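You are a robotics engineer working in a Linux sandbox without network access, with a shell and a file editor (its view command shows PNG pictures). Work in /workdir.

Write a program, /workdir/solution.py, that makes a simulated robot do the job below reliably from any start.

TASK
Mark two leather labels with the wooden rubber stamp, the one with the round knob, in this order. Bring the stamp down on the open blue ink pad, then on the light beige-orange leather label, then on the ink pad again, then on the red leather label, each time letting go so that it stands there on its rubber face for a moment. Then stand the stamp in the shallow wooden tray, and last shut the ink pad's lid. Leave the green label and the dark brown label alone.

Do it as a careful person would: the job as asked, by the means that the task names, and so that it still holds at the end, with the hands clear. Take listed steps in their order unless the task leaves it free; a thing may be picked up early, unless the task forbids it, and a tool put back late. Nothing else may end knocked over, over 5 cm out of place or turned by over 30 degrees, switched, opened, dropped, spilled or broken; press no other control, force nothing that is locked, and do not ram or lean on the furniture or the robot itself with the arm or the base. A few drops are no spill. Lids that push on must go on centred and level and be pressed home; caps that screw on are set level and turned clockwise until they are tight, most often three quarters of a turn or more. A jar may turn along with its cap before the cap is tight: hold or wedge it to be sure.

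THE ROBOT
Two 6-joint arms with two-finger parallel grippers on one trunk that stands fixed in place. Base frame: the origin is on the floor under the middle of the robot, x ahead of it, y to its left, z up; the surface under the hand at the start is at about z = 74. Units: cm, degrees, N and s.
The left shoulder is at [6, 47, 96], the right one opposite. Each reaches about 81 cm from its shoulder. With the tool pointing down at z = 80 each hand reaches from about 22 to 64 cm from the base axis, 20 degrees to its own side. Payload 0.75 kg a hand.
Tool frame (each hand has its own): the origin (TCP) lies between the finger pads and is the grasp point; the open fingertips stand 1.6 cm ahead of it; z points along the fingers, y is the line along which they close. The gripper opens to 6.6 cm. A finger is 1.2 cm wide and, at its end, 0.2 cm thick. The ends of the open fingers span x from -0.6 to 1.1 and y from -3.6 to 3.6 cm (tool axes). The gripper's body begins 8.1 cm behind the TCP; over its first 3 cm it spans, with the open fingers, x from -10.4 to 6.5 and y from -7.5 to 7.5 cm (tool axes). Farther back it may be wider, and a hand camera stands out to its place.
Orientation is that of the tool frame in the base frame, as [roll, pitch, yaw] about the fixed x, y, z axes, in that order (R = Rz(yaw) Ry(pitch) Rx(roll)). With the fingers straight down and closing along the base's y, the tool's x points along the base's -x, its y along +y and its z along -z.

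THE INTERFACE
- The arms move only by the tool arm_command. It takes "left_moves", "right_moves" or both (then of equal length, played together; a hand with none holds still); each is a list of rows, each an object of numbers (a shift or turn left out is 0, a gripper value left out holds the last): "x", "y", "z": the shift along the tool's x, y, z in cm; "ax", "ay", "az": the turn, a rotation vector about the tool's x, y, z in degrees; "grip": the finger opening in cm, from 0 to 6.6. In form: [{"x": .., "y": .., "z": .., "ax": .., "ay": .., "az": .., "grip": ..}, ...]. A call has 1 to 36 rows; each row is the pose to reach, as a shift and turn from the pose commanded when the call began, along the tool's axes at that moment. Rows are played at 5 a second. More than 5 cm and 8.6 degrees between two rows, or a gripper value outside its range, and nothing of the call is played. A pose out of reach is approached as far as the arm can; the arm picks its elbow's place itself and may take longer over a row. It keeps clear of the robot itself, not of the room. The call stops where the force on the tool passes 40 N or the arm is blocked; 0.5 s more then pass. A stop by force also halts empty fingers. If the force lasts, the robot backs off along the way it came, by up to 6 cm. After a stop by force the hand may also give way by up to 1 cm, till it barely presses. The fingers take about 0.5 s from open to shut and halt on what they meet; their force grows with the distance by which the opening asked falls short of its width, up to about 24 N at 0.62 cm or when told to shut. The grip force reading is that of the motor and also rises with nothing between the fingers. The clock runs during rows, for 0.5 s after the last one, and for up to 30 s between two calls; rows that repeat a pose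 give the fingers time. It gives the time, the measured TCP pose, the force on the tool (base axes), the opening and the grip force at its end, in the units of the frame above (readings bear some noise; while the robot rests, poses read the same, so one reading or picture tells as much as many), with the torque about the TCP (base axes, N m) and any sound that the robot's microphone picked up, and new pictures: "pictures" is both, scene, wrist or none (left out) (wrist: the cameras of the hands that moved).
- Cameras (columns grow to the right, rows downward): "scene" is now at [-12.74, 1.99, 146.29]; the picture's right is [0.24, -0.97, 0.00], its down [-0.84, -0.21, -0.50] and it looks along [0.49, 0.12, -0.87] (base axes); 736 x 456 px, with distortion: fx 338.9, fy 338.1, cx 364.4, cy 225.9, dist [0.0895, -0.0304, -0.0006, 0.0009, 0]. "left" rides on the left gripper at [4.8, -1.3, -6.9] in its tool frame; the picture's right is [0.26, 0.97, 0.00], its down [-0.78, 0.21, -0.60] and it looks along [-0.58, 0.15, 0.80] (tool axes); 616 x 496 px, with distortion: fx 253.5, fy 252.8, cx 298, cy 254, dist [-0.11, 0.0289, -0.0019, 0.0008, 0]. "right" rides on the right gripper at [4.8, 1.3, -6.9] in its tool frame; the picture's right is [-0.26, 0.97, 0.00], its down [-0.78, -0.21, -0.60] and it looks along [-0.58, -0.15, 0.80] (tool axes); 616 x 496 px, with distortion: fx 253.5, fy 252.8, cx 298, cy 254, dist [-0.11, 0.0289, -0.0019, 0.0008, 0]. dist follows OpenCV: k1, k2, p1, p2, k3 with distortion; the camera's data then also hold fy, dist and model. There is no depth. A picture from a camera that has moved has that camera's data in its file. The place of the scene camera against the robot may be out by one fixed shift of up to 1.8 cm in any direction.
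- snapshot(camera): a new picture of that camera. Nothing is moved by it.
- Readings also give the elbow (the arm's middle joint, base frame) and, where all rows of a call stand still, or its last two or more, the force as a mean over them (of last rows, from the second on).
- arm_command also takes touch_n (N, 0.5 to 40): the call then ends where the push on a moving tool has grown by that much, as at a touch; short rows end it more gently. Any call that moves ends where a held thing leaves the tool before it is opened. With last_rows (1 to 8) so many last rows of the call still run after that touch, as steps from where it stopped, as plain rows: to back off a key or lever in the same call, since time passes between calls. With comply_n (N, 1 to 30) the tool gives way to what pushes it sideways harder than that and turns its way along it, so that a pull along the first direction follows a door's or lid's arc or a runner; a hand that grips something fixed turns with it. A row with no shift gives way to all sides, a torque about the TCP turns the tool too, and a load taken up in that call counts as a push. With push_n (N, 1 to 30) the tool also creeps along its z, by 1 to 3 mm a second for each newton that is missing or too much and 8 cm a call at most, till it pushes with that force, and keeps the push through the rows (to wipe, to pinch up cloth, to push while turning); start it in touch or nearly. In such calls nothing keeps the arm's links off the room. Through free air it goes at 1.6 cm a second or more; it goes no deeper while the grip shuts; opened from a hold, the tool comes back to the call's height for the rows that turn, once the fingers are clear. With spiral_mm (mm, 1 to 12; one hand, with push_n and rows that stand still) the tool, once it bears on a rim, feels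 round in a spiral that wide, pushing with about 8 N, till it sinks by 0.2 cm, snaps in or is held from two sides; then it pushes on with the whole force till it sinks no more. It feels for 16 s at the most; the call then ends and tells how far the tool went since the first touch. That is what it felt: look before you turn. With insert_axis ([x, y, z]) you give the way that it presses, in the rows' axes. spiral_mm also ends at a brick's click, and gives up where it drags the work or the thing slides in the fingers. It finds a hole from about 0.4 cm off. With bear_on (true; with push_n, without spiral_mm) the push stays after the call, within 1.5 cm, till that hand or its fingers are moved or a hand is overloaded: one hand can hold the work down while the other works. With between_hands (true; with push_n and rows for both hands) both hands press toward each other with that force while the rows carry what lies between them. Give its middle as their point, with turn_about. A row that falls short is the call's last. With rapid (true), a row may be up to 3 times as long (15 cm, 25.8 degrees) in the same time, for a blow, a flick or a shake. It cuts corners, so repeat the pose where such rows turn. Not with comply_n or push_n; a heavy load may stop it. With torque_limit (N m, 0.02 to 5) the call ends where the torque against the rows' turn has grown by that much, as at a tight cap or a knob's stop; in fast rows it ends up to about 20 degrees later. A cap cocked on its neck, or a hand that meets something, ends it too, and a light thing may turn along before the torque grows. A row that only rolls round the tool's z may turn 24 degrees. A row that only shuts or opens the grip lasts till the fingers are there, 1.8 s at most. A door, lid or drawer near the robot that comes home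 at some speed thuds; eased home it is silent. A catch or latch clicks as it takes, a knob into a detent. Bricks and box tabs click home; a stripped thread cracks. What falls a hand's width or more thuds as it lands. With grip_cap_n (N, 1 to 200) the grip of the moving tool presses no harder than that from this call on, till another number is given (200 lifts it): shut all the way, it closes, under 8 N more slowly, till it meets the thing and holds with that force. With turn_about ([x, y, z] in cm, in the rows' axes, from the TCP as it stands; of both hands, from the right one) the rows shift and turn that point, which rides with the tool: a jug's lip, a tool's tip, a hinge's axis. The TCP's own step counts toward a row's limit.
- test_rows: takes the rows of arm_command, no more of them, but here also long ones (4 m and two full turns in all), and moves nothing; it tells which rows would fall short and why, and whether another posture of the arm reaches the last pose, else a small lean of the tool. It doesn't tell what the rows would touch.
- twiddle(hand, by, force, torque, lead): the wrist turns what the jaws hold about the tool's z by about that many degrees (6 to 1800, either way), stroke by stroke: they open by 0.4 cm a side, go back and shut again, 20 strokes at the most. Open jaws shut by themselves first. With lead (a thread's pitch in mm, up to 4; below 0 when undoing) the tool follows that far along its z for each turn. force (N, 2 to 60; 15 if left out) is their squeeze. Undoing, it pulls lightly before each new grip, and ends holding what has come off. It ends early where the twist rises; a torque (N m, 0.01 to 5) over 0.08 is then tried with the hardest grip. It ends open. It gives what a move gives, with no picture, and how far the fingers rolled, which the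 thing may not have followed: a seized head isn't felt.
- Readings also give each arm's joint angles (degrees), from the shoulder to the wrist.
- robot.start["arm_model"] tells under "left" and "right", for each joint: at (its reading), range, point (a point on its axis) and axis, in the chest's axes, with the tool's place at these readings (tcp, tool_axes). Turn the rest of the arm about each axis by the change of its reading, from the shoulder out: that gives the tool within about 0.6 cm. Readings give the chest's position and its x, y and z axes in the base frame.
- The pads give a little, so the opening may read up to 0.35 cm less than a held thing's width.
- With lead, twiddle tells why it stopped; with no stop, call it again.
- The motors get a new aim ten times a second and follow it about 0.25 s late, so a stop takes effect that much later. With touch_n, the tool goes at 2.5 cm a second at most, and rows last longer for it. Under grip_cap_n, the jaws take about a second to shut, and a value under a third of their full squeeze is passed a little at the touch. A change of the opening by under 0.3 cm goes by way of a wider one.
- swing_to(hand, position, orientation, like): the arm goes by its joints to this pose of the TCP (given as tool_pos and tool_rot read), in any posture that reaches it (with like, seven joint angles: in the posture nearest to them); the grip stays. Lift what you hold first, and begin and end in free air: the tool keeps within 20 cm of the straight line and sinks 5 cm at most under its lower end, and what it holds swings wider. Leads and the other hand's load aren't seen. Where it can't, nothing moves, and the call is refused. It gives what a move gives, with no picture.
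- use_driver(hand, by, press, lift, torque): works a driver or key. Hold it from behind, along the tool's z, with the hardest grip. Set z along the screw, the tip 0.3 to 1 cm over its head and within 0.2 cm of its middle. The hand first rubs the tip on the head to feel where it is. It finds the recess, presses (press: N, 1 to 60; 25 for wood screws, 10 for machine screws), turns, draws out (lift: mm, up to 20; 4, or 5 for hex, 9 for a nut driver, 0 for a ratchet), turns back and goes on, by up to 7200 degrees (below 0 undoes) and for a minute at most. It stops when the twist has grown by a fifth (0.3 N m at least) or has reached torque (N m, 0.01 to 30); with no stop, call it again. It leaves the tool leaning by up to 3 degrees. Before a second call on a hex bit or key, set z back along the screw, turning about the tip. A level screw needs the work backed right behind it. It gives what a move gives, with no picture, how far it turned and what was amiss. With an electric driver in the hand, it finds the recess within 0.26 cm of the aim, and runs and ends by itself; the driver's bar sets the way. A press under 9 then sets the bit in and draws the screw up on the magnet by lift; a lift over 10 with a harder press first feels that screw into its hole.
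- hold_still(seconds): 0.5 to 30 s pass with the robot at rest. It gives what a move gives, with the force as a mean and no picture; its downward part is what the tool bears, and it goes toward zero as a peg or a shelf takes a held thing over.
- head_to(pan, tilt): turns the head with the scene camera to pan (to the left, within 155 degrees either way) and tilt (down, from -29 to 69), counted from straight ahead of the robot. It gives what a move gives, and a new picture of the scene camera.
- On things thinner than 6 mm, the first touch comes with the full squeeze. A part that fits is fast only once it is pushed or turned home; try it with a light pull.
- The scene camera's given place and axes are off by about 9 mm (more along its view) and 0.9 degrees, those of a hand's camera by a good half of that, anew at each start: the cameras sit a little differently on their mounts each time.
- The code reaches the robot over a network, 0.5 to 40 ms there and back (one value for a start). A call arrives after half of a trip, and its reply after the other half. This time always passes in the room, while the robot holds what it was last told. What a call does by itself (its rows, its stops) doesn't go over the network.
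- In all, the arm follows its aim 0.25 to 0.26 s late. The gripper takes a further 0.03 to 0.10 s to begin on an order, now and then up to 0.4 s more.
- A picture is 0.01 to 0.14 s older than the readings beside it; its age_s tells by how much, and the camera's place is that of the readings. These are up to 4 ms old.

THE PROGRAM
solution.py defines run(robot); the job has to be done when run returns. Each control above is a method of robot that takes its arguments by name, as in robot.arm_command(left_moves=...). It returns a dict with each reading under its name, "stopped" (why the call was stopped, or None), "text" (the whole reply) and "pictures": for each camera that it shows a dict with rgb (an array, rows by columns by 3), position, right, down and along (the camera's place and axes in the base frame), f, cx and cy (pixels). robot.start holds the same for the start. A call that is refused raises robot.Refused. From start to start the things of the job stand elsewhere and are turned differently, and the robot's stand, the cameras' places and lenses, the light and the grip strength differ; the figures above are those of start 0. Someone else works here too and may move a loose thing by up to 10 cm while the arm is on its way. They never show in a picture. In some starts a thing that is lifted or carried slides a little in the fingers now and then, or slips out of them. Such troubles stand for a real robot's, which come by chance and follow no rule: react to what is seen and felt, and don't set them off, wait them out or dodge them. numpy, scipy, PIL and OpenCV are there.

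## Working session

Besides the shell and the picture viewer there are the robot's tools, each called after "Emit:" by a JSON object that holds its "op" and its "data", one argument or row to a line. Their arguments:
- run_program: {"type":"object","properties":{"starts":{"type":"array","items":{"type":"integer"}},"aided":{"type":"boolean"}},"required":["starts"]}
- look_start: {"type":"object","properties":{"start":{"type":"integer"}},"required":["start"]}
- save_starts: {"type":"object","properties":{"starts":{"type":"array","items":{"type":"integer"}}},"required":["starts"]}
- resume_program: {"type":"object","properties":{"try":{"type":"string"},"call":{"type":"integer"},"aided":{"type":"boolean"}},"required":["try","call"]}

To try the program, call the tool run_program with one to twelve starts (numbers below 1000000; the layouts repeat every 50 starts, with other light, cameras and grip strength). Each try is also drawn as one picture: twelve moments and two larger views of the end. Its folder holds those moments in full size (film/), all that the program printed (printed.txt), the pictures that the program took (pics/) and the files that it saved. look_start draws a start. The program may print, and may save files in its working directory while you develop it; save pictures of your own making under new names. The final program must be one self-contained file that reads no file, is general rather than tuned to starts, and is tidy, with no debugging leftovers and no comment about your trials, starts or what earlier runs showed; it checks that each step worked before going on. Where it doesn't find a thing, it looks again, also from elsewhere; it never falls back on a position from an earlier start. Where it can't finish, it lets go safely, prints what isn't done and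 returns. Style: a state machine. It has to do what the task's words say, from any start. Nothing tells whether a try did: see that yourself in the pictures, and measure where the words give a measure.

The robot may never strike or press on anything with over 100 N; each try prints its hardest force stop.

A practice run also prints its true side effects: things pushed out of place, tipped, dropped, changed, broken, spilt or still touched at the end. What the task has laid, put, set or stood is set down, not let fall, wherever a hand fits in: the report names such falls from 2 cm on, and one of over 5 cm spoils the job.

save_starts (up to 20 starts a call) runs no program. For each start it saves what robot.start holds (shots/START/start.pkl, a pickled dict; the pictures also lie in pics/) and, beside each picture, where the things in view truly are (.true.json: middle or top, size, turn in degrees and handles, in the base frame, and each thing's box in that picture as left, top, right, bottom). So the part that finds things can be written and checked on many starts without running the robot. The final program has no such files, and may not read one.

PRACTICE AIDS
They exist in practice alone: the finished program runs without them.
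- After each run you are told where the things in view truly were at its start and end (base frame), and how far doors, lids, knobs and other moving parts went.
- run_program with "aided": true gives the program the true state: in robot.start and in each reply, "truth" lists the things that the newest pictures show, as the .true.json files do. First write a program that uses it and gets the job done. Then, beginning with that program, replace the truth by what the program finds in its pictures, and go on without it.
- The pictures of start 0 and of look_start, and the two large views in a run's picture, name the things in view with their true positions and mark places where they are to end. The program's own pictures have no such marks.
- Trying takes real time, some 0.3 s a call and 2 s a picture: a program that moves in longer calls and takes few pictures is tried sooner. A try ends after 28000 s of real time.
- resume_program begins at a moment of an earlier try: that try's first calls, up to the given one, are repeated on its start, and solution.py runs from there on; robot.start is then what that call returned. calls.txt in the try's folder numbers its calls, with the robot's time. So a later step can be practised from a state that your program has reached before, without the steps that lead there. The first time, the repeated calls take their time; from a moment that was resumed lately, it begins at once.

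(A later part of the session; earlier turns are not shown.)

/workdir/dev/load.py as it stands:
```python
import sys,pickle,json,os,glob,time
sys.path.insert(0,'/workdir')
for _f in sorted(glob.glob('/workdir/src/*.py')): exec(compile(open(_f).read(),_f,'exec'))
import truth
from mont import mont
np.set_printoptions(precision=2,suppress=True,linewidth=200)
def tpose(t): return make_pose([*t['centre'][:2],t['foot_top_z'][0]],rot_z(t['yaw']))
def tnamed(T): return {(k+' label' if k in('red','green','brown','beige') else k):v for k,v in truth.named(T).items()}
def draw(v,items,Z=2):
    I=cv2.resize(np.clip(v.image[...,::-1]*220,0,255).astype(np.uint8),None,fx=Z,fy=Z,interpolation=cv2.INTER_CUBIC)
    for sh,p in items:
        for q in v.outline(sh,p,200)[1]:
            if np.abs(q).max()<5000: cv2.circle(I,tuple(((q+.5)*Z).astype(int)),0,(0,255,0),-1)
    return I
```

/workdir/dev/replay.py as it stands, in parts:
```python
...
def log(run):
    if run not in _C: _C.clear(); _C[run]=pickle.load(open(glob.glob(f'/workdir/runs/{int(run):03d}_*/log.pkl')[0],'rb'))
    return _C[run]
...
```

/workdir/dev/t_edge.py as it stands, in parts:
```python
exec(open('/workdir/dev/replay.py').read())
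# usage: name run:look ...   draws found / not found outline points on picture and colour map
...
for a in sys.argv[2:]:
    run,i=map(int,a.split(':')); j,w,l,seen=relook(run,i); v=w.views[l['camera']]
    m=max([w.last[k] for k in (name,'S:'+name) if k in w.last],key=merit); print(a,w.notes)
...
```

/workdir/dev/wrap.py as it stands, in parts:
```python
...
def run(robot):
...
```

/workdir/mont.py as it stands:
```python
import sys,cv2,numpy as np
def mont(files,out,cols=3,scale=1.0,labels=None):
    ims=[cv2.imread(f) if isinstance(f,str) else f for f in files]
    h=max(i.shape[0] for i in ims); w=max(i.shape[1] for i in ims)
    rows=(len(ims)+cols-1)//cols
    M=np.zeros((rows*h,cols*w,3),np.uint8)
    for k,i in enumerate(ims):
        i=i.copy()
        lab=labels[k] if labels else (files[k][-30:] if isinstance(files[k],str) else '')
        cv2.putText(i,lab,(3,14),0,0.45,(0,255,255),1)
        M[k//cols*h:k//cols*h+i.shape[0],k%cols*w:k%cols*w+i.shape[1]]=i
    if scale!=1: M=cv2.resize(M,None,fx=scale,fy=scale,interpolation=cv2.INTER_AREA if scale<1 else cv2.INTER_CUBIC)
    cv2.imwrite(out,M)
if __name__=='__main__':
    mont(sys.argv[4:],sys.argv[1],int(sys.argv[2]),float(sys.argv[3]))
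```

Emit:
{"op": "run_program", "data": {
  "starts": [1,3,4,7],
  "aided": true
}}

```text
start 1: the program ran to its end; ended at 193 s after 154 calls; force stops 0; side effects: none; picture: runs/009_start1/film.png
truly, at the start (base frame, cm): rubber stamp middle [26.7, -18.3, 77.9], turned 19.0 degrees; ink pad middle [35.3, -0.8, 74.6], turned 40.0 degrees; leather label middle [42.2, 12.1, 74.2], turned -93.0 degrees; leather label middle [33.8, -15.9, 74.2], turned -75.0 degrees; label tray top [29.6, 18.7, 74.5], turned 16.0 degrees; ink pad lid middle [31.6, 3.6, 78.7], turned to 115.0 degrees (shut 0.0, open 115.0); row counter plus key middle [49.2, 18.3, 76.0], slid to -0.0 (shut 0.0, open 0.2); label tray middle [29.6, 18.7, 74.7], turned 16.0 degrees; row counter clear key middle [49.2, 15.3, 76.0], slid to -0.0 (shut 0.0, open 0.2); leather label middle [40.6, 28.0, 74.2], turned -90.0 degrees; row counter middle [51.1, 17.0, 74.9], turned -90.0 degrees; mobile phone middle [53.1, 4.5, 74.4], turned -73.0 degrees; leather label middle [24.6, -2.0, 74.2], turned -90.0 degrees; crochet hook middle [68.1, 17.0, 82.4], turned 136.0 degrees; crochet hook middle [68.6, 20.5, 82.5], turned 9.0 degrees; pale yarn ball middle [59.0, 37.8, 78.0], turned -90.0 degrees
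truly, at the end (base frame, cm): rubber stamp middle [29.9, 19.1, 78.4], turned 143.0 degrees; ink pad middle [35.3, -0.8, 74.6], turned 40.0 degrees; leather label middle [42.2, 12.1, 74.2], turned -92.0 degrees; leather label middle [33.8, -15.9, 74.2], turned -75.0 degrees; label tray top [29.6, 18.7, 74.5], turned 16.0 degrees; ink pad lid middle [35.4, -1.0, 75.5], turned to -0.0 degrees (shut 0.0, open 115.0); stitch chart middle [38.5, 58.2, 74.0], its own corners [[30.5, 65.5, 74.0], [30.6, 50.9, 74.0], [46.4, 51.0, 74.0], [46.3, 65.6, 74.0]], 100% lying open; leather label middle [40.6, 28.0, 74.2], turned -90.0 degrees; crochet hook middle [39.5, 67.7, 75.4], turned -8.0 degrees; yarn ball middle [39.5, 72.0, 78.8], turned -90.0 degrees; bead bowl middle [58.0, -44.0, 76.6], turned -90.0 degrees; pale yarn ball middle [59.0, 37.8, 78.0], turned -90.0 degrees; mottled yarn ball middle [61.4, 46.6, 78.3], turned -90.0 degrees; stoneware plate middle [39.7, 72.1, 75.3], turned -90.0 degrees; label tray middle [29.6, 18.7, 74.7], turned 16.0 degrees; yarn scale tare button middle [53.8, -66.4, 75.9], slid to -0.0 (shut 0.0, open 0.2)
truly, parts that move: ink pad lid turns from 0 (shut) to 115 (open) degrees: 115 at the start, -0 to 115 on the way, -0 at the end; row counter plus key slides from 0 (shut) to 2 (open) mm: -0 at the start, -0 to -0 on the way, -0 at the end; row counter clear key slides from 0 (shut) to 2 (open) mm: -0 at the start, -0 to -0 on the way, -0 at the end; yarn scale tare button slides from 0 (shut) to 2 (open) mm: -0 at the start, -0 to -0 on the way, -0 at the end
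The stamp stood on the pad.
The stamp stood on the beige label.
The stamp stood on the pad.
The stamp stood on the red label.
The stamp stood on the tray.
The job is done.
looks 43 calls 154 real 216

start 3: the program ran to its end; ended at 166 s after 151 calls; force stops 0; side effects: none; picture: runs/009_start3/film.png
truly, at the start (base frame, cm): rubber stamp middle [42.9, -6.5, 77.9], turned -30.0 degrees; ink pad middle [44.2, 13.9, 74.6], turned 80.0 degrees; leather label middle [54.0, 34.7, 74.2], turned -58.0 degrees; leather label middle [54.0, 8.1, 74.2], turned -73.0 degrees; label tray top [35.8, 30.4, 74.5], turned 40.0 degrees; ink pad lid middle [38.6, 14.9, 78.7], turned to 115.0 degrees (shut 0.0, open 115.0); leather label middle [36.0, 13.0, 74.2], turned -90.0 degrees; label tray middle [35.8, 30.4, 74.7], turned 40.0 degrees; care card middle [61.5, 5.0, 74.0], turned -103.0 degrees; leather label middle [52.0, 43.0, 74.2], turned -90.0 degrees; row counter clear key middle [60.6, 30.3, 76.0], slid to -0.0 (shut 0.0, open 0.2); row counter plus key middle [60.6, 33.3, 76.0], slid to -0.0 (shut 0.0, open 0.2); row counter middle [62.5, 32.0, 74.9], turned -90.0 degrees; granny square middle [65.0, -18.0, 74.3], its own corners [[57.1, -15.0, 74.3], [62.0, -25.9, 74.3], [72.9, -21.1, 74.3], [68.0, -10.1, 74.3]], 100% lying open; mobile phone middle [64.5, 19.5, 74.4], turned -73.0 degrees; pale yarn ball middle [64.0, 47.8, 78.0], turned -90.0 degrees
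truly, at the end (base frame, cm): rubber stamp middle [35.9, 30.1, 78.4], turned 55.0 degrees; ink pad middle [44.2, 13.9, 74.6], turned 80.0 degrees; leather label middle [54.0, 34.6, 74.2], turned -58.0 degrees; leather label middle [54.0, 8.1, 74.2], turned -73.0 degrees; label tray top [35.8, 30.4, 74.5], turned 40.0 degrees; ink pad lid middle [44.4, 13.9, 75.5], turned to -0.0 degrees (shut 0.0, open 115.0); label tray middle [35.8, 30.4, 74.7], turned 40.0 degrees; leather label middle [52.0, 43.0, 74.2], turned -90.0 degrees; stitch chart middle [43.5, 68.2, 74.0], its own corners [[35.5, 75.5, 74.0], [35.6, 60.9, 74.0], [51.4, 61.0, 74.0], [51.3, 75.6, 74.0]], 100% lying open; yarn scale tare button middle [58.8, -56.4, 75.9], slid to -0.0 (shut 0.0, open 0.2); pale yarn ball middle [64.0, 47.8, 78.0], turned -90.0 degrees; row counter plus key middle [60.6, 33.3, 76.0], slid to -0.0 (shut 0.0, open 0.2); row counter clear key middle [60.6, 30.3, 76.0], slid to -0.0 (shut 0.0, open 0.2); bead bowl middle [63.0, -34.0, 76.6], turned -90.0 degrees; row counter middle [62.5, 32.0, 74.9], turned -90.0 degrees; mottled yarn ball middle [66.4, 56.6, 78.3], turned -90.0 degrees
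truly, parts that move: ink pad lid turns from 0 (shut) to 115 (open) degrees: 115 at the start, -0 to 115 on the way, -0 at the end; row counter clear key slides from 0 (shut) to 2 (open) mm: -0 at the start, -0 to -0 on the way, -0 at the end; row counter plus key slides from 0 (shut) to 2 (open) mm: -0 at the start, -0 to -0 on the way, -0 at the end; yarn scale tare button slides from 0 (shut) to 2 (open) mm: -0 at the start, -0 to -0 on the way, -0 at the end
The stamp stood on the pad.
The stamp stood on the beige label.
The stamp stood on the pad.
The stamp stood on the red label.
The stamp stood on the tray.
The job is done.
looks 41 calls 151 real 192

start 4: the program ran to its end; ended at 234 s after 207 calls; force stops 0; side effects: none; picture: runs/009_start4/film.png
truly, at the start (base frame, cm): rubber stamp middle [29.9, -17.0, 77.9], turned -20.0 degrees; ink pad middle [32.4, 0.5, 74.6], turned -77.0 degrees; leather label middle [43.0, 19.0, 74.2], turned -90.0 degrees; leather label middle [44.9, -14.8, 74.2], turned 75.0 degrees; label tray top [32.7, 19.0, 74.5], turned -42.0 degrees; ink pad lid middle [38.0, 1.7, 78.7], turned to 115.0 degrees (shut 0.0, open 115.0); label tray middle [32.7, 19.0, 74.7], turned -42.0 degrees; row counter clear key middle [50.6, 20.3, 76.0], slid to -0.0 (shut 0.0, open 0.2); row counter plus key middle [50.6, 23.3, 76.0], slid to -0.0 (shut 0.0, open 0.2); row counter middle [52.5, 22.0, 74.9], turned -90.0 degrees; leather label middle [42.0, 33.0, 74.2], turned -90.0 degrees; mobile phone middle [54.5, 9.5, 74.4], turned -73.0 degrees; leather label middle [26.0, 3.0, 74.2], turned -90.0 degrees; care card middle [51.5, -5.0, 74.0], turned -103.0 degrees; crochet hook middle [69.5, 22.0,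 82.4], turned 136.0 degrees; crochet hook middle [70.0, 25.5, 82.5], turned 9.0 degrees
truly, at the end (base frame, cm): rubber stamp middle [32.6, 19.8, 78.4], turned -66.0 degrees; ink pad middle [32.4, 0.5, 74.6], turned -77.0 degrees; leather label middle [43.0, 19.0, 74.2], turned -90.0 degrees; leather label middle [44.9, -14.8, 74.2], turned 75.0 degrees; label tray top [32.6, 19.0, 74.5], turned -42.0 degrees; ink pad lid middle [32.2, 0.5, 75.5], turned to -0.0 degrees (shut 0.0, open 115.0); leather label middle [42.0, 33.0, 74.2], turned -90.0 degrees; stitch chart middle [38.5, 63.2, 74.0], its own corners [[30.5, 70.5, 74.0], [30.6, 55.9, 74.0], [46.4, 56.0, 74.0], [46.3, 70.6, 74.0]], 100% lying open; pale yarn ball middle [59.0, 42.8, 78.0], turned -90.0 degrees; bead bowl middle [58.0, -39.0, 76.6], turned -90.0 degrees; yarn scale tare button middle [53.8, -61.4, 75.9], slid to -0.0 (shut 0.0, open 0.2); mottled yarn ball middle [61.4, 51.6, 78.3], turned -90.0 degrees; crochet hook middle [39.5, 72.7, 75.4], turned -8.0 degrees; label tray middle [32.6, 19.0, 74.7], turned -42.0 degrees; row counter plus key middle [50.6, 23.3, 76.0], slid to -0.0 (shut 0.0, open 0.2); yarn ball middle [39.5, 77.0, 78.8], turned -90.0 degrees
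truly, parts that move: ink pad lid turns from 0 (shut) to 115 (open) degrees: 115 at the start, -0 to 115 on the way, -0 at the end; row counter clear key slides from 0 (shut) to 2 (open) mm: -0 at the start, -0 to -0 on the way, -0 at the end; row counter plus key slides from 0 (shut) to 2 (open) mm: -0 at the start, -0 to -0 on the way, -0 at the end; yarn scale tare button slides from 0 (shut) to 2 (open) mm: -0 at the start, -0 to -0 on the way, -0 at the end
The stamp stood on the pad.
The stamp stood on the beige label.
The stamp stood on the pad.
The stamp stood on the red label.
The stamp stood on the tray.
The job is done.
looks 69 calls 207 real 287

start 7: the program ran to its end; ended at 97 s after 77 calls; force stops 0; side effects: stamp is still touched; picture: runs/009_start7/film.png
truly, at the start (base frame, cm): rubber stamp middle [44.8, -9.8, 77.9], turned 170.0 degrees; ink pad middle [38.2, 14.9, 74.6], turned -99.0 degrees; leather label middle [43.0, 25.9, 74.2], turned -90.0 degrees; leather label middle [33.9, -5.8, 74.2], turned -157.0 degrees; label tray top [32.9, 28.6, 74.5], turned 8.0 degrees; ink pad lid middle [43.8, 14.1, 78.7], turned to 115.0 degrees (shut 0.0, open 115.0); label tray middle [32.9, 28.6, 74.7], turned 8.0 degrees; leather label middle [42.0, 39.9, 74.2], turned -90.0 degrees; row counter plus key middle [50.6, 30.2, 76.0], slid to -0.0 (shut 0.0, open 0.2); row counter clear key middle [50.6, 27.2, 76.0], slid to -0.0 (shut 0.0, open 0.2); pale yarn ball middle [54.0, 42.8, 78.0], turned -90.0 degrees; row counter middle [52.5, 28.9, 74.9], turned -90.0 degrees; leather label middle [26.0, 9.9, 74.2], turned -90.0 degrees; care card middle [51.5, 1.9, 74.0], turned -103.0 degrees; mottled yarn ball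 middle [56.3, 51.6, 78.3], turned -90.0 degrees; pale yarn ball middle [63.4, 40.0, 78.0], turned -90.0 degrees
truly, at the end (base frame, cm): rubber stamp middle [37.3, -10.4, 105.9], turned 170.0 degrees; ink pad middle [38.2, 14.9, 74.6], turned -99.0 degrees; leather label middle [43.0, 25.9, 74.2], turned -90.0 degrees; leather label middle [33.9, -5.8, 74.2], turned -157.0 degrees; label tray top [32.9, 28.6, 74.5], turned 8.0 degrees; ink pad lid middle [43.8, 14.1, 78.7], turned to 115.0 degrees (shut 0.0, open 115.0); leather label middle [42.0, 39.9, 74.2], turned -90.0 degrees; pale yarn ball middle [54.0, 42.8, 78.0], turned -90.0 degrees; label tray middle [32.9, 28.6, 74.7], turned 8.0 degrees; stitch chart middle [33.4, 63.2, 74.0], its own corners [[25.5, 70.5, 74.0], [25.6, 55.9, 74.0], [41.4, 56.0, 74.0], [41.3, 70.6, 74.0]], 100% lying open; mottled yarn ball middle [56.3, 51.6, 78.3], turned -90.0 degrees; row counter plus key middle [50.6, 30.2, 76.0], slid to -0.0 (shut 0.0, open 0.2); row counter clear key middle [50.6, 27.2, 76.0], slid to -0.0 (shut 0.0, open 0.2); row counter middle [52.5, 28.9, 74.9], turned -90.0 degrees; crochet hook middle [34.5, 72.7, 75.4], turned -8.0 degrees; yarn ball middle [34.5, 77.0, 78.8], turned -90.0 degrees
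truly, parts that move: ink pad lid turns from 0 (shut) to 115 (open) degrees: 115 at the start, 115 to 115 on the way, 115 at the end; row counter plus key slides from 0 (shut) to 2 (open) mm: -0 at the start, -0 to -0 on the way, -0 at the end; row counter clear key slides from 0 (shut) to 2 (open) mm: -0 at the start, -0 to -0 on the way, -0 at the end; yarn scale tare button slides from 0 (shut) to 2 (open) mm: -0 at the start, -0 to -0 on the way, -0 at the end
The stamp stood on the pad.
CARRY: the beige label is out of reach
CARRY: the beige label is out of reach
CARRY: the beige label is out of reach
CARRY: the beige label is out of reach
CARRY: the beige label is out of reach
CARRY: the beige label is out of reach
CARRY: the beige label is out of reach
CARRY: the beige label is out of reach
CARRY: the beige label is out of reach
CARRY: the beige label is out of reach
CARRY: the beige label is out of reach
CARRY: the beige label is out of reach
CARRY: the beige label is out of reach
CARRY: the beige label is out of reach
CARRY: the beige label is out of reach
Not done: stamp on the beige label, stamp on the pad, stamp on the red label, stamp on the tray, lid shut
looks 17 calls 77 real 118
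```

```bash
cd /workdir && cat > tr.sh <<'E'
#!/bin/bash
# tr.sh RUN START [pattern]  : compact trace
grep -v "^    move" /workdir/runs/$(printf %03d $1)_start$2/trace.txt | sed -E 's/ err \[[^]]*\]//; s/ +/ /g; s/\[ /[/g; s/ \]/]/g' | cut -c1-${W:-170}
E
chmod +x tr.sh; for s in 1 3 4; do echo == $s; ./tr.sh 9 $s | grep "on \|!!\|SETB" | grep -v "^ look"; done; ./tr.sh 9 7 | sed -n 1,40p
```

```text
== 1
 on pad True [0.08 -0.12 1.15] yaw 0 lean 0.7 | TRUE [0.1 -0.1] foot 75.3 yaw 0.0 tilt 1
 on pad True [0.15 -0.05 1.32] yaw 0 lean 0.5 | TRUE [0.2 0.] foot 75.3 yaw 0.0 tilt 0
 on beige label True [-0.17 -0.17 0.24] yaw -0 lean 1.1 | TRUE [0.2 -0.1] foot 74.3 yaw 0.0 tilt 1
 on beige label True [-0.13 -0.22 0.17] yaw 0 lean 0.5 | TRUE [0.2 -0.1] foot 74.3 yaw -1.0 tilt 0
 on pad True [-0.05 -0.21 1.34] yaw 0 lean 0.3 | TRUE [0.1 -0.3] foot 75.3 yaw 0.0 tilt 1
 on pad True [-0.1 -0.3 1.27] yaw 0 lean 0.9 | TRUE [0.1 -0.3] foot 75.3 yaw 0.0 tilt 0
 on red label True [0.03 -0.02 0.29] yaw 0 lean 0.1 | TRUE [0. 0.] foot 74.3 yaw 0.0 tilt 0
 on red label True [0. -0.08 0.22] yaw -0 lean 0.6 | TRUE [0.1 0.] foot 74.3 yaw 0.0 tilt 0
 on tray True [0.15 0.15 0.65] yaw -55 lean 0.9 | TRUE [0.1 0.1] foot 74.6 yaw -53.0 tilt 3
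 on tray True [0.31 0.3 0.45] yaw -54 lean 0.5 | TRUE [0.3 0.4] foot 74.5 yaw -53.0 tilt 0
 !! 149 heard: thud
== 3
 on pad True [-0.04 -0.2 1.23] yaw -0 lean 0.7 | TRUE [0.2 -0.1] foot 75.3 yaw 0.0 tilt 0
 on pad True [-0.04 -0.15 1.24] yaw -0 lean 0.4 | TRUE [0.1 -0.1] foot 75.3 yaw 0.0 tilt 0
 on beige label True [-0.16 -0.13 0.28] yaw 0 lean 0.3 | TRUE [0.2 -0.1] foot 74.3 yaw 0.0 tilt 0
 on beige label True [-0.18 -0.11 0.27] yaw -0 lean 0.6 | TRUE [0.2 -0.1] foot 74.3 yaw 0.0 tilt 0
 on pad True [-0.11 -0.15 1.29] yaw 0 lean 0.4 | TRUE [0.2 -0.2] foot 75.3 yaw 0.0 tilt 1
 on pad True [-0.14 -0.18 1.26] yaw 1 lean 1.0 | TRUE [0.1 -0.2] foot 75.3 yaw 0.0 tilt 0
 on red label True [-0.07 -0.04 0.25] yaw -0 lean 0.2 | TRUE [0.1 -0.1] foot 74.3 yaw -1.0 tilt 0
 on red label True [-0.05 -0.14 0.19] yaw -0 lean 0.3 | TRUE [0.1 0.] foot 74.3 yaw -1.0 tilt 0
 on tray True [-0.09 -0.22 0.49] yaw 16 lean 0.4 | TRUE [0.1 -0.2] foot 74.5 yaw 15.0 tilt 0
 on tray True [-0.1 -0.21 0.4] yaw 17 lean 1.0 | TRUE [0.1 -0.3] foot 74.5 yaw 15.0 tilt 0
 !! 146 heard: thud
== 4
 on pad True [-0.02 0.02 1.26] yaw -0 lean 0.3 | TRUE [0. 0.] foot 75.3 yaw 0.0 tilt 0
 on pad True [-0.13 0. 1.28] yaw 0 lean 0.2 | TRUE [0. 0.2] foot 75.3 yaw 0.0 tilt 0
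 on beige label True [-0.24 -0.26 0.09] yaw 1 lean 0.6 | TRUE [0.2 -0.1] foot 74.3 yaw 0.0 tilt 0
 on beige label True [-0.22 -0.18 0.11] yaw 1 lean 0.4 | TRUE [0.2 -0.2] foot 74.3 yaw 0.0 tilt 0
 on pad True [0.16 -0.02 1.3] yaw 0 lean 0.5 | TRUE [0. -0.2] foot 75.3 yaw -1.0 tilt 0
 on pad True [0.14 -0.09 1.39] yaw 1 lean 0.5 | TRUE [0. -0.2] foot 75.3 yaw -1.0 tilt 0
 on red label True [0.32 -0.22 0.41] yaw -0 lean 0.5 | TRUE [0.2 0.2] foot 74.4 yaw 0.0 tilt 0
 on red label True [0.54 -0.25 0.21] yaw -1 lean 0.3 | TRUE [0.3 0.4] foot 74.3 yaw 0.0 tilt 0
 on tray True [0.2 -0.33 0.71] yaw -26 lean 0.6 | TRUE [0. 0.3] foot 74.7 yaw -25.0 tilt 2
 on tray True [0.5 -0.62 0.44] yaw -25 lean 0.6 | TRUE [0. 0.8] foot 74.5 yaw -24.0 tilt 0
 !! 202 heard: thud
PREPARE step 0 c0 t0.0 right q [55. 43. 47. -0. 91. 55.] w 6.58
 look 0 c2 scene S:pa8/99 S:tr10/91 S:st10/100 S:re10/100 S:gr10/100 S:br10/100 S:be10/88 | true [44.8, -9.8, 77.9] tilt 0 d [-0.18 0.32 -0.35]
 look 1 c3 left pa7/99 tr7/100 br10/96 | true [44.8, -9.8, 77.9] tilt 0 d [-0.18 0.32 -0.35]
 look 2 c4 right pa8/100 tr3/95 re10/96 gr5/100 be10/86 st10/100 knob [-10.78 -5.2 19.13] lean 1.5 z 73.46 | true [44.8, -9.8, 77.9] tilt 0 d [0.64 -0.35 -0.54]
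 look 3 c7 scene pa8/99 tr10/91 re10/100 gr10/100 br10/100 be10/89 st8/100 | true [44.8, -9.8, 77.9] tilt 0 d [1.02 -0.28 -0.95]
SURVEY step 0 c7 t12.5 right q [3. -2. 110. -1. 74. -47.] w 6.58
APPROACH step 0 c7 t12.5 right q [3. -2. 110. -1. 74. -47.] w 6.58
 look 4 c12 right be10/75 st10/99 knob [0.64 -0.13 4.83] lean 1.5 z 74.50 | true [44.8, -9.8, 77.9] tilt 0 d [0.4 0.19 0.5]
APPROACH step 0 c12 t20.9 right q [59. 56. 60. -41. 70. 105.] w 5.02
 look 5 c14 right be9/78 st10/95 knob [0.52 -0.2 5.76] lean 1.4 z 74.68 | true [44.8, -9.8, 77.9] tilt 0 d [0.37 0.06 0.68]
GRASP step 0 c14 t22.0 right q [60. 55. 60. -42. 72. 106.] w 5.02
 look 6 c17 right be8/79 st10/96 knob [-0.08 -0.11 0.16] lean 1.6 z 74.50 | true [44.8, -9.8, 77.9] tilt 0 d [0.4 -0.03 0.5]
 look 7 c21 right be6/0 be6/0 st8/82 knob [-0.08 -0.07 0.15] lean 1.1 z 77.81 | true [44.9, -9.6, 81.2] tilt 0 d [0.36 -0.1 0.51]
CARRY step 0 c21 t28.1 right q [57. 57. 60. -42. 68. 106.] w 2.76
 look 8 c23 right pa6/94 tr10/96 br5/55 br5/55 st8/89 knob [-0.14 -0.2 0.21] lean 0.8 z 79.09 | true [35.4, 11.3, 83.1] tilt 1 d [0.2 -0.3 -0.01]
SET_DOWN step 0 c23 t32.4 right q [64. 58. 54. -7. 33. 10.] w 2.76
 look 9 c26 right pa5/88 tr10/91 br4/0 br4/0 st7/85 knob [-0.16 -0.23 0.2] lean 0.9 z 76.54 | true [38.0, 14.1, 80.5] tilt 0 d [0.17 -0.27 -0.06]
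 look 10 c33 right pa5/84 tr9/87 st8/92 knob [-0.07 -0.19 0.11] lean 2.8 z 75.34 | true [38.1, 14.2, 79.3] tilt 1 d [0.07 -0.36 0.03]
 on pad True [0.69 0.04 1.34] yaw -1 lean 2.8 | TRUE [-0.1 -0.7] foot 75.3 yaw 0.0 tilt 1
LET_STAND step 0 c33 t39.7 right q [63. 70. 38. -5. 35. 6.] w 2.76
 look 11 c38 right pa6/94 tr10/95 br5/0 br5/0 st10/94 knob [0.7 -0.17 6.56] lean 0.7 z 75.27 | true [38.2, 14.2, 79.2] tilt 0 d [0.15 -0.25 -0.03]
 on pad True [0.72 0.07 1.27] yaw -1 lean 0.7 | TRUE [0. -0.7] foot 75.3 yaw 0.0 tilt 0
SURVEY step 1 c38 t46.7 right q [63. 57. 52. -5. 34. 7.] w 5.05
APPROACH step 1 c38 t46.7 right q [63. 57. 52. -5. 34. 7.] w 5.05
 look 12 c40 right pa6/92 tr10/95 br5/42 br5/42 st10/93 knob [1.03 0.04 6.42] lean 0.9 z 75.21 | true [38.2, 14.2, 79.2] tilt 0 d [0.17 -0.25 -0.09]
GRASP step 1 c40 t47.8 right q [63. 58. 51. -5. 34. 5.] w 5.05
 look 13 c42 right pa5/84 tr9/87 st10/95 knob [0.02 -0.05 -0.07] lean 1.4 z 75.28 | true [38.2, 14.2, 79.2] tilt 0 d [0.11 -0.31 -0.02]
 look 14 c46 right pa4/92 tr9/82 br10/98 st8/88 knob [0.14 -0.2 -0.08] lean 1.4 z 78.44 | true [38.2, 14.2, 82.3] tilt 1 d [0.16 -0.39 0.04]
CARRY step 1 c46 t53.6 right q [63. 68. 37. -4. 38. 3.] w 2.71
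 look 15 c48 right be10/0 be10/0 st8/84 S:be0/0 knob [0.21 -0.07 -0.01] lean 2.1 z 81.54 | true [37.8, -8.5, 84.9] tilt 2 d [0.26 -0.58 0.53]
SURVEY step 1 c48 t58.2 right q [64. 50. 66. -41. 75. 109.] w 2.71
 look 16 c49 scene pa8/99 tr10/90 re10/100 gr10/100 br10/100 S:be9/90 | true [37.8, -8.6, 85.0] tilt 2 d [0.25 -0.49 0.53]
CARRY step 1 c49 t58.2 right q [64. 50. 66. -41. 75. 109.] w 2.71
 SETBACK the beige label is out of reach
RECOVER step 1 c49 t58.2 right q [64. 50. 66. -41. 75. 109.] w 2.71
SURVEY step 1 c51 t61.7 right q [64. 48. 65. -40. 78. 107.] w 2.71
CARRY step 1 c51 t61.7 right q [64. 48. 65. -40. 78. 107.] w 2.71
 SETBACK the beige label is out of reach
RECOVER step 1 c51 t61.7 right q [64. 48. 65. -40. 78. 107.] w 2.71
SURVEY step 1 c53 t64.4 right q [64. 46. 64. -40. 80. 106.] w 2.71
```

```bash
cd /workdir && W=150 ./tr.sh 9 4 | grep -v " on " | sed -n 1,200p | cut -c1-140 | awk 'NR>28'
```

```text
SET_DOWN step 1 c57 t71.0 left q [-41. 43. 76. -2. 52. 15.] w 2.66
 look 17 c60 left pa3/100 be3/100 be3/100 st6/92 knob [-0.4 0. -0.04] lean 0.8 z 75.61 | true [42.9, 19.1, 79.7] tilt 1 d [0.47 -0. -0.19]
 look 18 c67 left pa3/78 be3/95 st6/91 knob [-0.32 -0.01 -0.05] lean 0.6 z 74.09 | true [43.2, 18.9, 78.2] tilt 0 d [0.46 -0.03 -0.21]
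LET_STAND step 1 c67 t78.5 left q [-35. 41. 89. -5. 41. 23.] w 2.66
 look 19 c72 left pa6/99 tr4/100 be3/93 st10/99 knob [0.34 -0.09 6.73] lean 0.4 z 74.11 | true [43.2, 18.8, 78.2] tilt 0 d [0.44 0.06 -0.19]
SURVEY step 2 c72 t84.2 left q [-35. 33. 88. -5. 49. 23.] w 4.99
APPROACH step 2 c72 t84.2 left q [-35. 33. 88. -5. 49. 23.] w 4.99
 look 20 c74 left pa6/99 tr4/100 st10/100 knob [0.23 -0.06 6.37] lean 0.4 z 74.14 | true [43.2, 18.8, 78.2] tilt 0 d [0.45 0.06 -0.16]
GRASP step 2 c74 t85.3 left q [-35. 34. 86. -4. 51. 22.] w 4.99
 look 21 c76 left st10/96 knob [0.13 -0.16 -0.03] lean 0.8 z 74.16 | true [43.2, 18.8, 78.2] tilt 0 d [0.42 0.11 -0.14]
 look 22 c80 left pa4/100 be5/100 st7/100 knob [-0. -0.02 -0.03] lean 0.7 z 77.45 | true [43.3, 18.9, 81.6] tilt 1 d [0.48 -0.01 -0.25]
CARRY step 2 c80 t91.0 left q [-35. 39. 85. -4. 48. 22.] w 2.7
 look 23 c82 left pa5/95 gr4/100 be4/100 st7/97 knob [0.07 -0.02 -0.16] lean 0.4 z 79.33 | true [32.3, 0.6, 83.2] tilt 0 d [0.4 0.02 0.03]
SET_DOWN step 2 c82 t95.2 left q [-62. 48. 65. 5. 59. -22.] w 2.7
 look 24 c86 left pa6/96 re3/80 gr4/100 be3/100 re3/80 be3/100 st7/99 knob [0.09 0.02 -0.22] lean 0.5 z 76.41 | true [32.3, 0.6, 80.3] tilt 
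 look 25 c92 left pa7/100 re3/90 gr3/100 st7/97 knob [0.1 -0. -0.22] lean 0.5 z 75.30 | true [32.4, 0.3, 79.2] tilt 0 d [0.44 -0. -0.]
LET_STAND step 2 c92 t102.1 left q [-62. 52. 66. 5. 53. -22.] w 2.7
 look 26 c97 left pa8/96 re10/100 gr5/100 be7/100 st10/95 knob [0.36 -0.09 6.08] lean 0.5 z 75.39 | true [32.4, 0.3, 79.2] tilt 0 d [0.37 0.
SURVEY step 3 c97 t108.2 left q [-62. 45. 66. 5. 61. -21.] w 5.01
APPROACH step 3 c97 t108.2 left q [-62. 45. 66. 5. 61. -21.] w 5.01
 look 27 c100 right pa8/96 tr4/94 re7/100 gr10/98 br10/99 be9/100 st10/95 knob [0.48 0.07 6.69] lean 0.6 z 75.33 | true [32.4, 0.3, 79.2] ti
GRASP step 3 c100 t118.5 right q [60. 46. 63. 2. 62. -4.] w 5.01
 look 28 c103 right pa7/97 tr3/89 gr10/99 br10/98 be8/100 st10/99 knob [0.01 -0.07 -0.01] lean 0.6 z 75.31 | true [32.4, 0.3, 79.2] tilt 0 d
 look 29 c107 right pa6/96 re3/100 gr10/100 be8/99 st7/99 knob [0.05 0.01 -0.05] lean 0.6 z 78.64 | true [32.3, 0.4, 82.5] tilt 1 d [0.39 -0
CARRY step 3 c107 t125.2 right q [61. 50. 63. 1. 58. -1.] w 2.71
 look 30 c109 right pa3/98 re10/100 be10/100 st7/100 knob [0.05 0.03 0.06] lean 0.5 z 78.29 | true [44.6, -8.5, 82.2] tilt 1 d [0.27 -0.16 -
SET_DOWN step 3 c109 t128.9 right q [45. 51. 61. 0. 59. 11.] w 2.71
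 look 31 c113 right re3/55 re3/55 st7/100 knob [0.06 0.04 0.04] lean 0.2 z 75.38 | true [44.8, -14.8, 79.3] tilt 1 d [0.34 -0.22 -0.02]
 look 32 c119 right re3/95 re3/95 st7/100 knob [0.03 -0.01 0.04] lean 0.5 z 74.41 | true [45.1, -14.6, 78.3] tilt 0 d [0.36 -0.2 0.01]
LET_STAND step 3 c119 t136.2 right q [39. 48. 76. 1. 47. 5.] w 2.71
 look 33 c124 right re3/0 be3/0 re3/0 be3/0 st10/99 knob [0.59 0.16 6.95] lean 0.3 z 74.21 | true [45.2, -14.4, 78.2] tilt 0 d [0.37 -0.19 -
SURVEY step 4 c124 t142.7 right q [39. 40. 75. 0. 55. 5.] w 5.02
APPROACH step 4 c124 t142.7 right q [39. 40. 75. 0. 55. 5.] w 5.02
 look 34 c126 right re3/65 st10/97 knob [1.06 -0.9 5.71] lean 1.2 z 74.29 | true [45.2, -14.4, 78.2] tilt 0 d [0.39 -0.21 -0.01]
GRASP step 4 c126 t146.5 right q [43. 30. 117. 17. -20. -10.] w 5.02
 look 35 c130 right re4/98 be5/92 st10/86 knob [0.12 0.14 0.13] lean 1.5 z 74.36 | true [45.2, -14.4, 78.2] tilt 0 d [0.24 -0.18 0.06]
 look 36 c134 right re5/100 st8/76 knob [-0.1 0.02 0.11] lean 1.2 z 77.69 | true [45.2, -14.4, 81.7] tilt 0 d [0.2 -0.23 -0.11]
CARRY step 4 c134 t153.5 right q [41. 36. 107. 25. -14. -19.] w 2.7
 look 37 c137 right be6/100 tr3/95 st8/92 S:tr4/69 knob [-0.16 -0.03 0.13] lean 1.3 z 77.99 | true [33.3, 18.7, 81.9] tilt 1 d [0.3 -0.22 -0
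SURVEY step 4 c137 t159.4 right q [67. 66. 45. -4. 18. 3.] w 2.7
 look 38 c138 scene pa5/97 gr10/100 br10/100 S:tr7/95 | true [33.3, 18.7, 81.7] tilt 1 d [0.3 -0.22 0.18]
CARRY step 4 c138 t159.4 right q [67. 66. 45. -4. 18. 3.] w 2.7
 look 39 c140 right be7/100 st8/89 S:tr4/70 knob [-0.18 -0.01 0.12] lean 0.7 z 77.98 | true [32.8, 19.1, 81.9] tilt 2 d [0.31 -0.21 -0.02]
SURVEY step 4 c140 t161.2 right q [68. 67. 46. -4. 17. 4.] w 2.7
 look 40 c141 scene pa5/91 re4/0 gr10/100 br10/99 be3/69 re4/0 be3/69 S:tr7/98 | true [32.8, 19.1, 81.9] tilt 2 d [0.32 -0.21 -0.02]
CARRY step 4 c141 t161.2 right q [68. 67. 46. -4. 17. 4.] w 2.7
 look 41 c143 right tr3/89 br3/100 be7/100 br3/100 st8/90 S:tr4/66 knob [-0.15 -0.02 0.12] lean 0.2 z 77.63 | true [32.4, 19.2, 81.6] tilt 2
SURVEY step 4 c143 t163.0 right q [68. 67. 46. -4. 15. 5.] w 2.7
 look 42 c144 scene pa6/76 re4/0 gr10/100 br10/100 be3/50 re4/0 be3/50 S:tr7/93 | true [32.4, 19.2, 81.6] tilt 2 d [0.38 -0.18 0.03]
CARRY step 4 c144 t163.0 right q [68. 67. 46. -4. 15. 5.] w 2.7
 look 43 c146 right be7/99 st8/90 S:tr3/89 knob [-0.18 0. 0.14] lean 0.5 z 78.39 | true [32.4, 19.2, 82.3] tilt 2 d [0.35 -0.21 -0.01]
SURVEY step 4 c146 t164.9 right q [68. 66. 46. -4. 17. 5.] w 2.7
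 look 44 c147 scene pa5/90 re4/0 gr10/100 br10/100 re4/0 S:tr7/99 | true [32.5, 19.2, 82.4] tilt 2 d [0.25 -0.21 -0.11]
CARRY step 4 c147 t164.9 right q [68. 66. 46. -4. 17. 5.] w 2.7
 look 45 c149 right br5/100 be7/100 st8/90 S:tr4/68 knob [-0.18 -0. 0.17] lean 0.3 z 78.33 | true [32.6, 19.1, 82.3] tilt 2 d [0.34 -0.16 -0
SURVEY step 4 c149 t167.2 right q [67. 66. 46. 10. 16. -13.] w 2.7
 look 46 c150 scene pa6/97 gr10/100 br10/100 be3/75 S:tr7/92 | true [32.6, 19.1, 82.3] tilt 2 d [0.35 -0.15 -0.08]
CARRY step 4 c150 t167.2 right q [67. 66. 46. 10. 16. -13.] w 2.7
 look 47 c152 right br6/100 be8/100 st8/91 S:tr3/73 knob [-0.15 0. 0.1] lean 0.2 z 78.32 | true [32.4, 19.0, 82.3] tilt 2 d [0.34 -0.16 -0.0
SURVEY step 4 c152 t169.1 right q [67. 66. 47. 13. 16. -16.] w 2.7
 look 48 c153 scene pa6/99 gr10/100 br10/100 be3/74 S:tr7/91 | true [32.4, 19.0, 82.3] tilt 2 d [0.35 -0.14 -0.09]
CARRY step 4 c153 t169.1 right q [67. 66. 47. 13. 16. -16.] w 2.7
 look 49 c155 right br6/100 be7/100 st8/89 S:tr2/47 knob [-0.15 0.02 0.15] lean 0.3 z 78.42 | true [32.3, 19.0, 82.4] tilt 2 d [0.4 -0.12 0.
SURVEY step 4 c155 t171.2 right q [67. 65. 47. 14. 16. -17.] w 2.7
 look 50 c156 scene pa6/99 gr10/100 br10/100 be3/65 S:tr7/92 | true [32.3, 19.0, 82.4] tilt 1 d [0.51 -0.1 0.01]
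CARRY step 4 c156 t171.2 right q [67. 65. 47. 14. 16. -17.] w 2.7
 look 51 c158 right br6/100 be8/100 st8/90 S:tr2/52 knob [-0.18 -0.01 0.13] lean 0.2 z 78.55 | true [32.4, 19.0, 82.5] tilt 2 d [0.4 -0.07 -
SURVEY step 4 c158 t172.9 right q [67. 65. 47. 15. 16. -18.] w 2.7
 look 52 c159 scene pa6/99 gr10/100 br10/99 be3/77 S:tr7/91 | true [32.4, 19.0, 82.6] tilt 2 d [0.41 -0.06 -0.06]
CARRY step 4 c159 t172.9 right q [67. 65. 47. 15. 16. -18.] w 2.7
 look 53 c161 right br6/100 be8/100 st8/89 S:tr4/20 knob [-0.16 -0.01 0.16] lean 0.2 z 78.63 | true [32.4, 19.0, 82.6] tilt 2 d [0.44 -0.1 -
SURVEY step 4 c161 t174.5 right q [67. 65. 47. 16. 16. -19.] w 2.7
 look 54 c162 scene pa6/99 gr10/100 br10/100 be3/73 S:tr7/89 | true [32.4, 19.0, 82.6] tilt 2 d [0.46 -0.08 -0.08]
CARRY step 4 c162 t174.5 right q [67. 65. 47. 16. 16. -19.] w 2.7
 look 55 c164 right br10/100 be8/100 st8/93 S:tr3/39 knob [-0.17 -0.02 0.16] lean 0.9 z 78.48 | true [32.5, 18.9, 82.4] tilt 2 d [0.38 -0.02
SURVEY step 4 c164 t177.0 right q [64. 66. 46. 40. 21. -49.] w 2.7
 look 56 c165 scene pa7/100 gr10/100 br10/100 be4/63 S:tr7/96 | true [32.5, 18.9, 82.4] tilt 2 d [0.4 -0.09 -0.03]
CARRY step 4 c165 t177.0 right q [64. 66. 46. 40. 21. -49.] w 2.7
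 look 57 c167 right br7/100 be7/100 st8/90 S:tr3/67 knob [-0.16 -0. 0.13] lean 0.2 z 78.39 | true [32.2, 18.8, 82.4] tilt 2 d [0.45 -0.06 -0
SURVEY step 4 c167 t179.5 right q [67. 65. 48. 19. 16. -22.] w 2.7
 look 58 c168 scene pa6/97 gr10/100 br10/99 be3/73 S:tr7/89 | true [32.2, 18.8, 82.4] tilt 2 d [0.46 -0.06 -0.11]
CARRY step 4 c168 t179.5 right q [67. 65. 48. 19. 16. -22.] w 2.7
 look 59 c170 right br5/100 be7/100 st8/93 S:tr3/68 knob [-0.16 0.01 0.15] lean 0.9 z 78.78 | true [32.6, 19.2, 82.8] tilt 2 d [0.46 -0.01 -
SURVEY step 4 c170 t181.2 right q [67. 65. 47. 16. 16. -19.] w 2.7
 look 60 c171 scene pa6/97 gr10/100 br10/100 be3/73 S:tr7/92 | true [32.7, 19.2, 82.8] tilt 2 d [0.48 -0.1 -0.03]
CARRY step 4 c171 t181.2 right q [67. 65. 47. 16. 16. -19.] w 2.7
 look 61 c173 right br6/100 be8/100 st8/91 S:tr3/45 knob [-0.22 -0. 0.09] lean 1.3 z 78.44 | true [32.3, 18.8, 82.4] tilt 1 d [0.47 -0.02 -0
SURVEY step 4 c173 t182.9 right q [66. 65. 47. 18. 17. -21.] w 2.7
 look 62 c174 scene pa6/97 gr10/100 br10/100 be3/84 S:tr7/91 | true [32.4, 18.8, 82.5] tilt 1 d [0.48 -0.01 -0.16]
CARRY step 4 c174 t182.9 right q [66. 65. 47. 18. 17. -21.] w 2.7
 look 63 c176 right tr4/96 br10/100 be8/100 st8/91 knob [-0.18 -0.03 0.14] lean 0.2 z 78.40 | true [32.5, 15.8, 82.4] tilt 2 d [0.4 -0.03 0.
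SET_DOWN step 4 c176 t186.0 right q [61. 61. 56. 57. 24. -71.] w 2.7
 look 64 c181 right tr3/98 br5/100 be6/100 st8/97 knob [-0.18 -0.01 0.11] lean 1.2 z 75.75 | true [32.6, 19.1, 79.7] tilt 2 d [0.49 0. -0.05
 look 65 c187 right tr4/92 br5/100 be6/100 st8/95 knob [-0.17 -0.03 0.08] lean 0.6 z 74.71 | true [32.6, 19.3, 78.7] tilt 2 d [0.52 -0.07 -0
LET_STAND step 4 c187 t195.1 right q [66. 70. 45. 23. 13. -25.] w 2.7
 look 66 c192 right tr4/100 br5/100 be8/100 st10/97 knob [1.81 0.25 7.02] lean 0.6 z 74.44 | true [32.6, 19.8, 78.4] tilt 0 d [0.44 -0.04 -0
SURVEY step 5 c192 t200.9 right q [66. 57. 62. 33. 10. -37.] w 5.01
SHUT_LID step 5 c192 t200.9 right q [66. 57. 62. 33. 10. -37.] w 5.01
 look 67 c196 left pa9/99 tr8/95 re10/100 gr8/98 br4/84 st10/84 knob [-0.3 18.88 9.67] lean 1.9 z 74.55 | true [32.6, 19.8, 78.4] tilt 0 d [
 !! 202 heard: thud
CHECK_END step 5 c205 t228.6 left q [-61. 53. 46. 1. 83. -74.] w 5.03
 look 68 c206 left pa10/100 tr6/99 re9/100 gr10/98 st8/85 knob [-5.09 18.62 9.86] lean 0.8 z 74.72 | true [32.6, 19.8, 78.4] tilt 0 d [0.27 
```

```bash
cd /workdir && cat > lk.py <<'E'
import sys,glob
from mont import mont
# lk.py cols scale RUN/START:a-b ...
files=[];names=[]
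for a in sys.argv[3:]:
    if ':' in a: r,a=a.split(':'); run='/workdir/runs/%03d_start%d'%tuple(map(int,r.split('/')))
    for i in range(int(a.split('-')[0]),int(a.split('-')[-1])+1): files.append(f'{run}/look{i:02d}.jpg'); names.append(f'{r}:{i}')
mont(files,'view/a.png',int(sys.argv[1]),float(sys.argv[2]),names)
E
python - <<'E'
from dev.ed import *
sub('dev/replay.py',"glob.glob(f'/workdir/runs/{int(run):03d}_*/log.pkl')[0]","'/workdir/runs/%03d_start%d/log.pkl'%tuple(map(int,run.split('/')))")
sub('dev/t_edge.py',"run,i=map(int,a.split(':'))","run,i=a.split(':'); i=int(i)")
E
python lk.py 2 1 9/7:0 3 4 15 9/4:37 63
```

```text
(no output)
```

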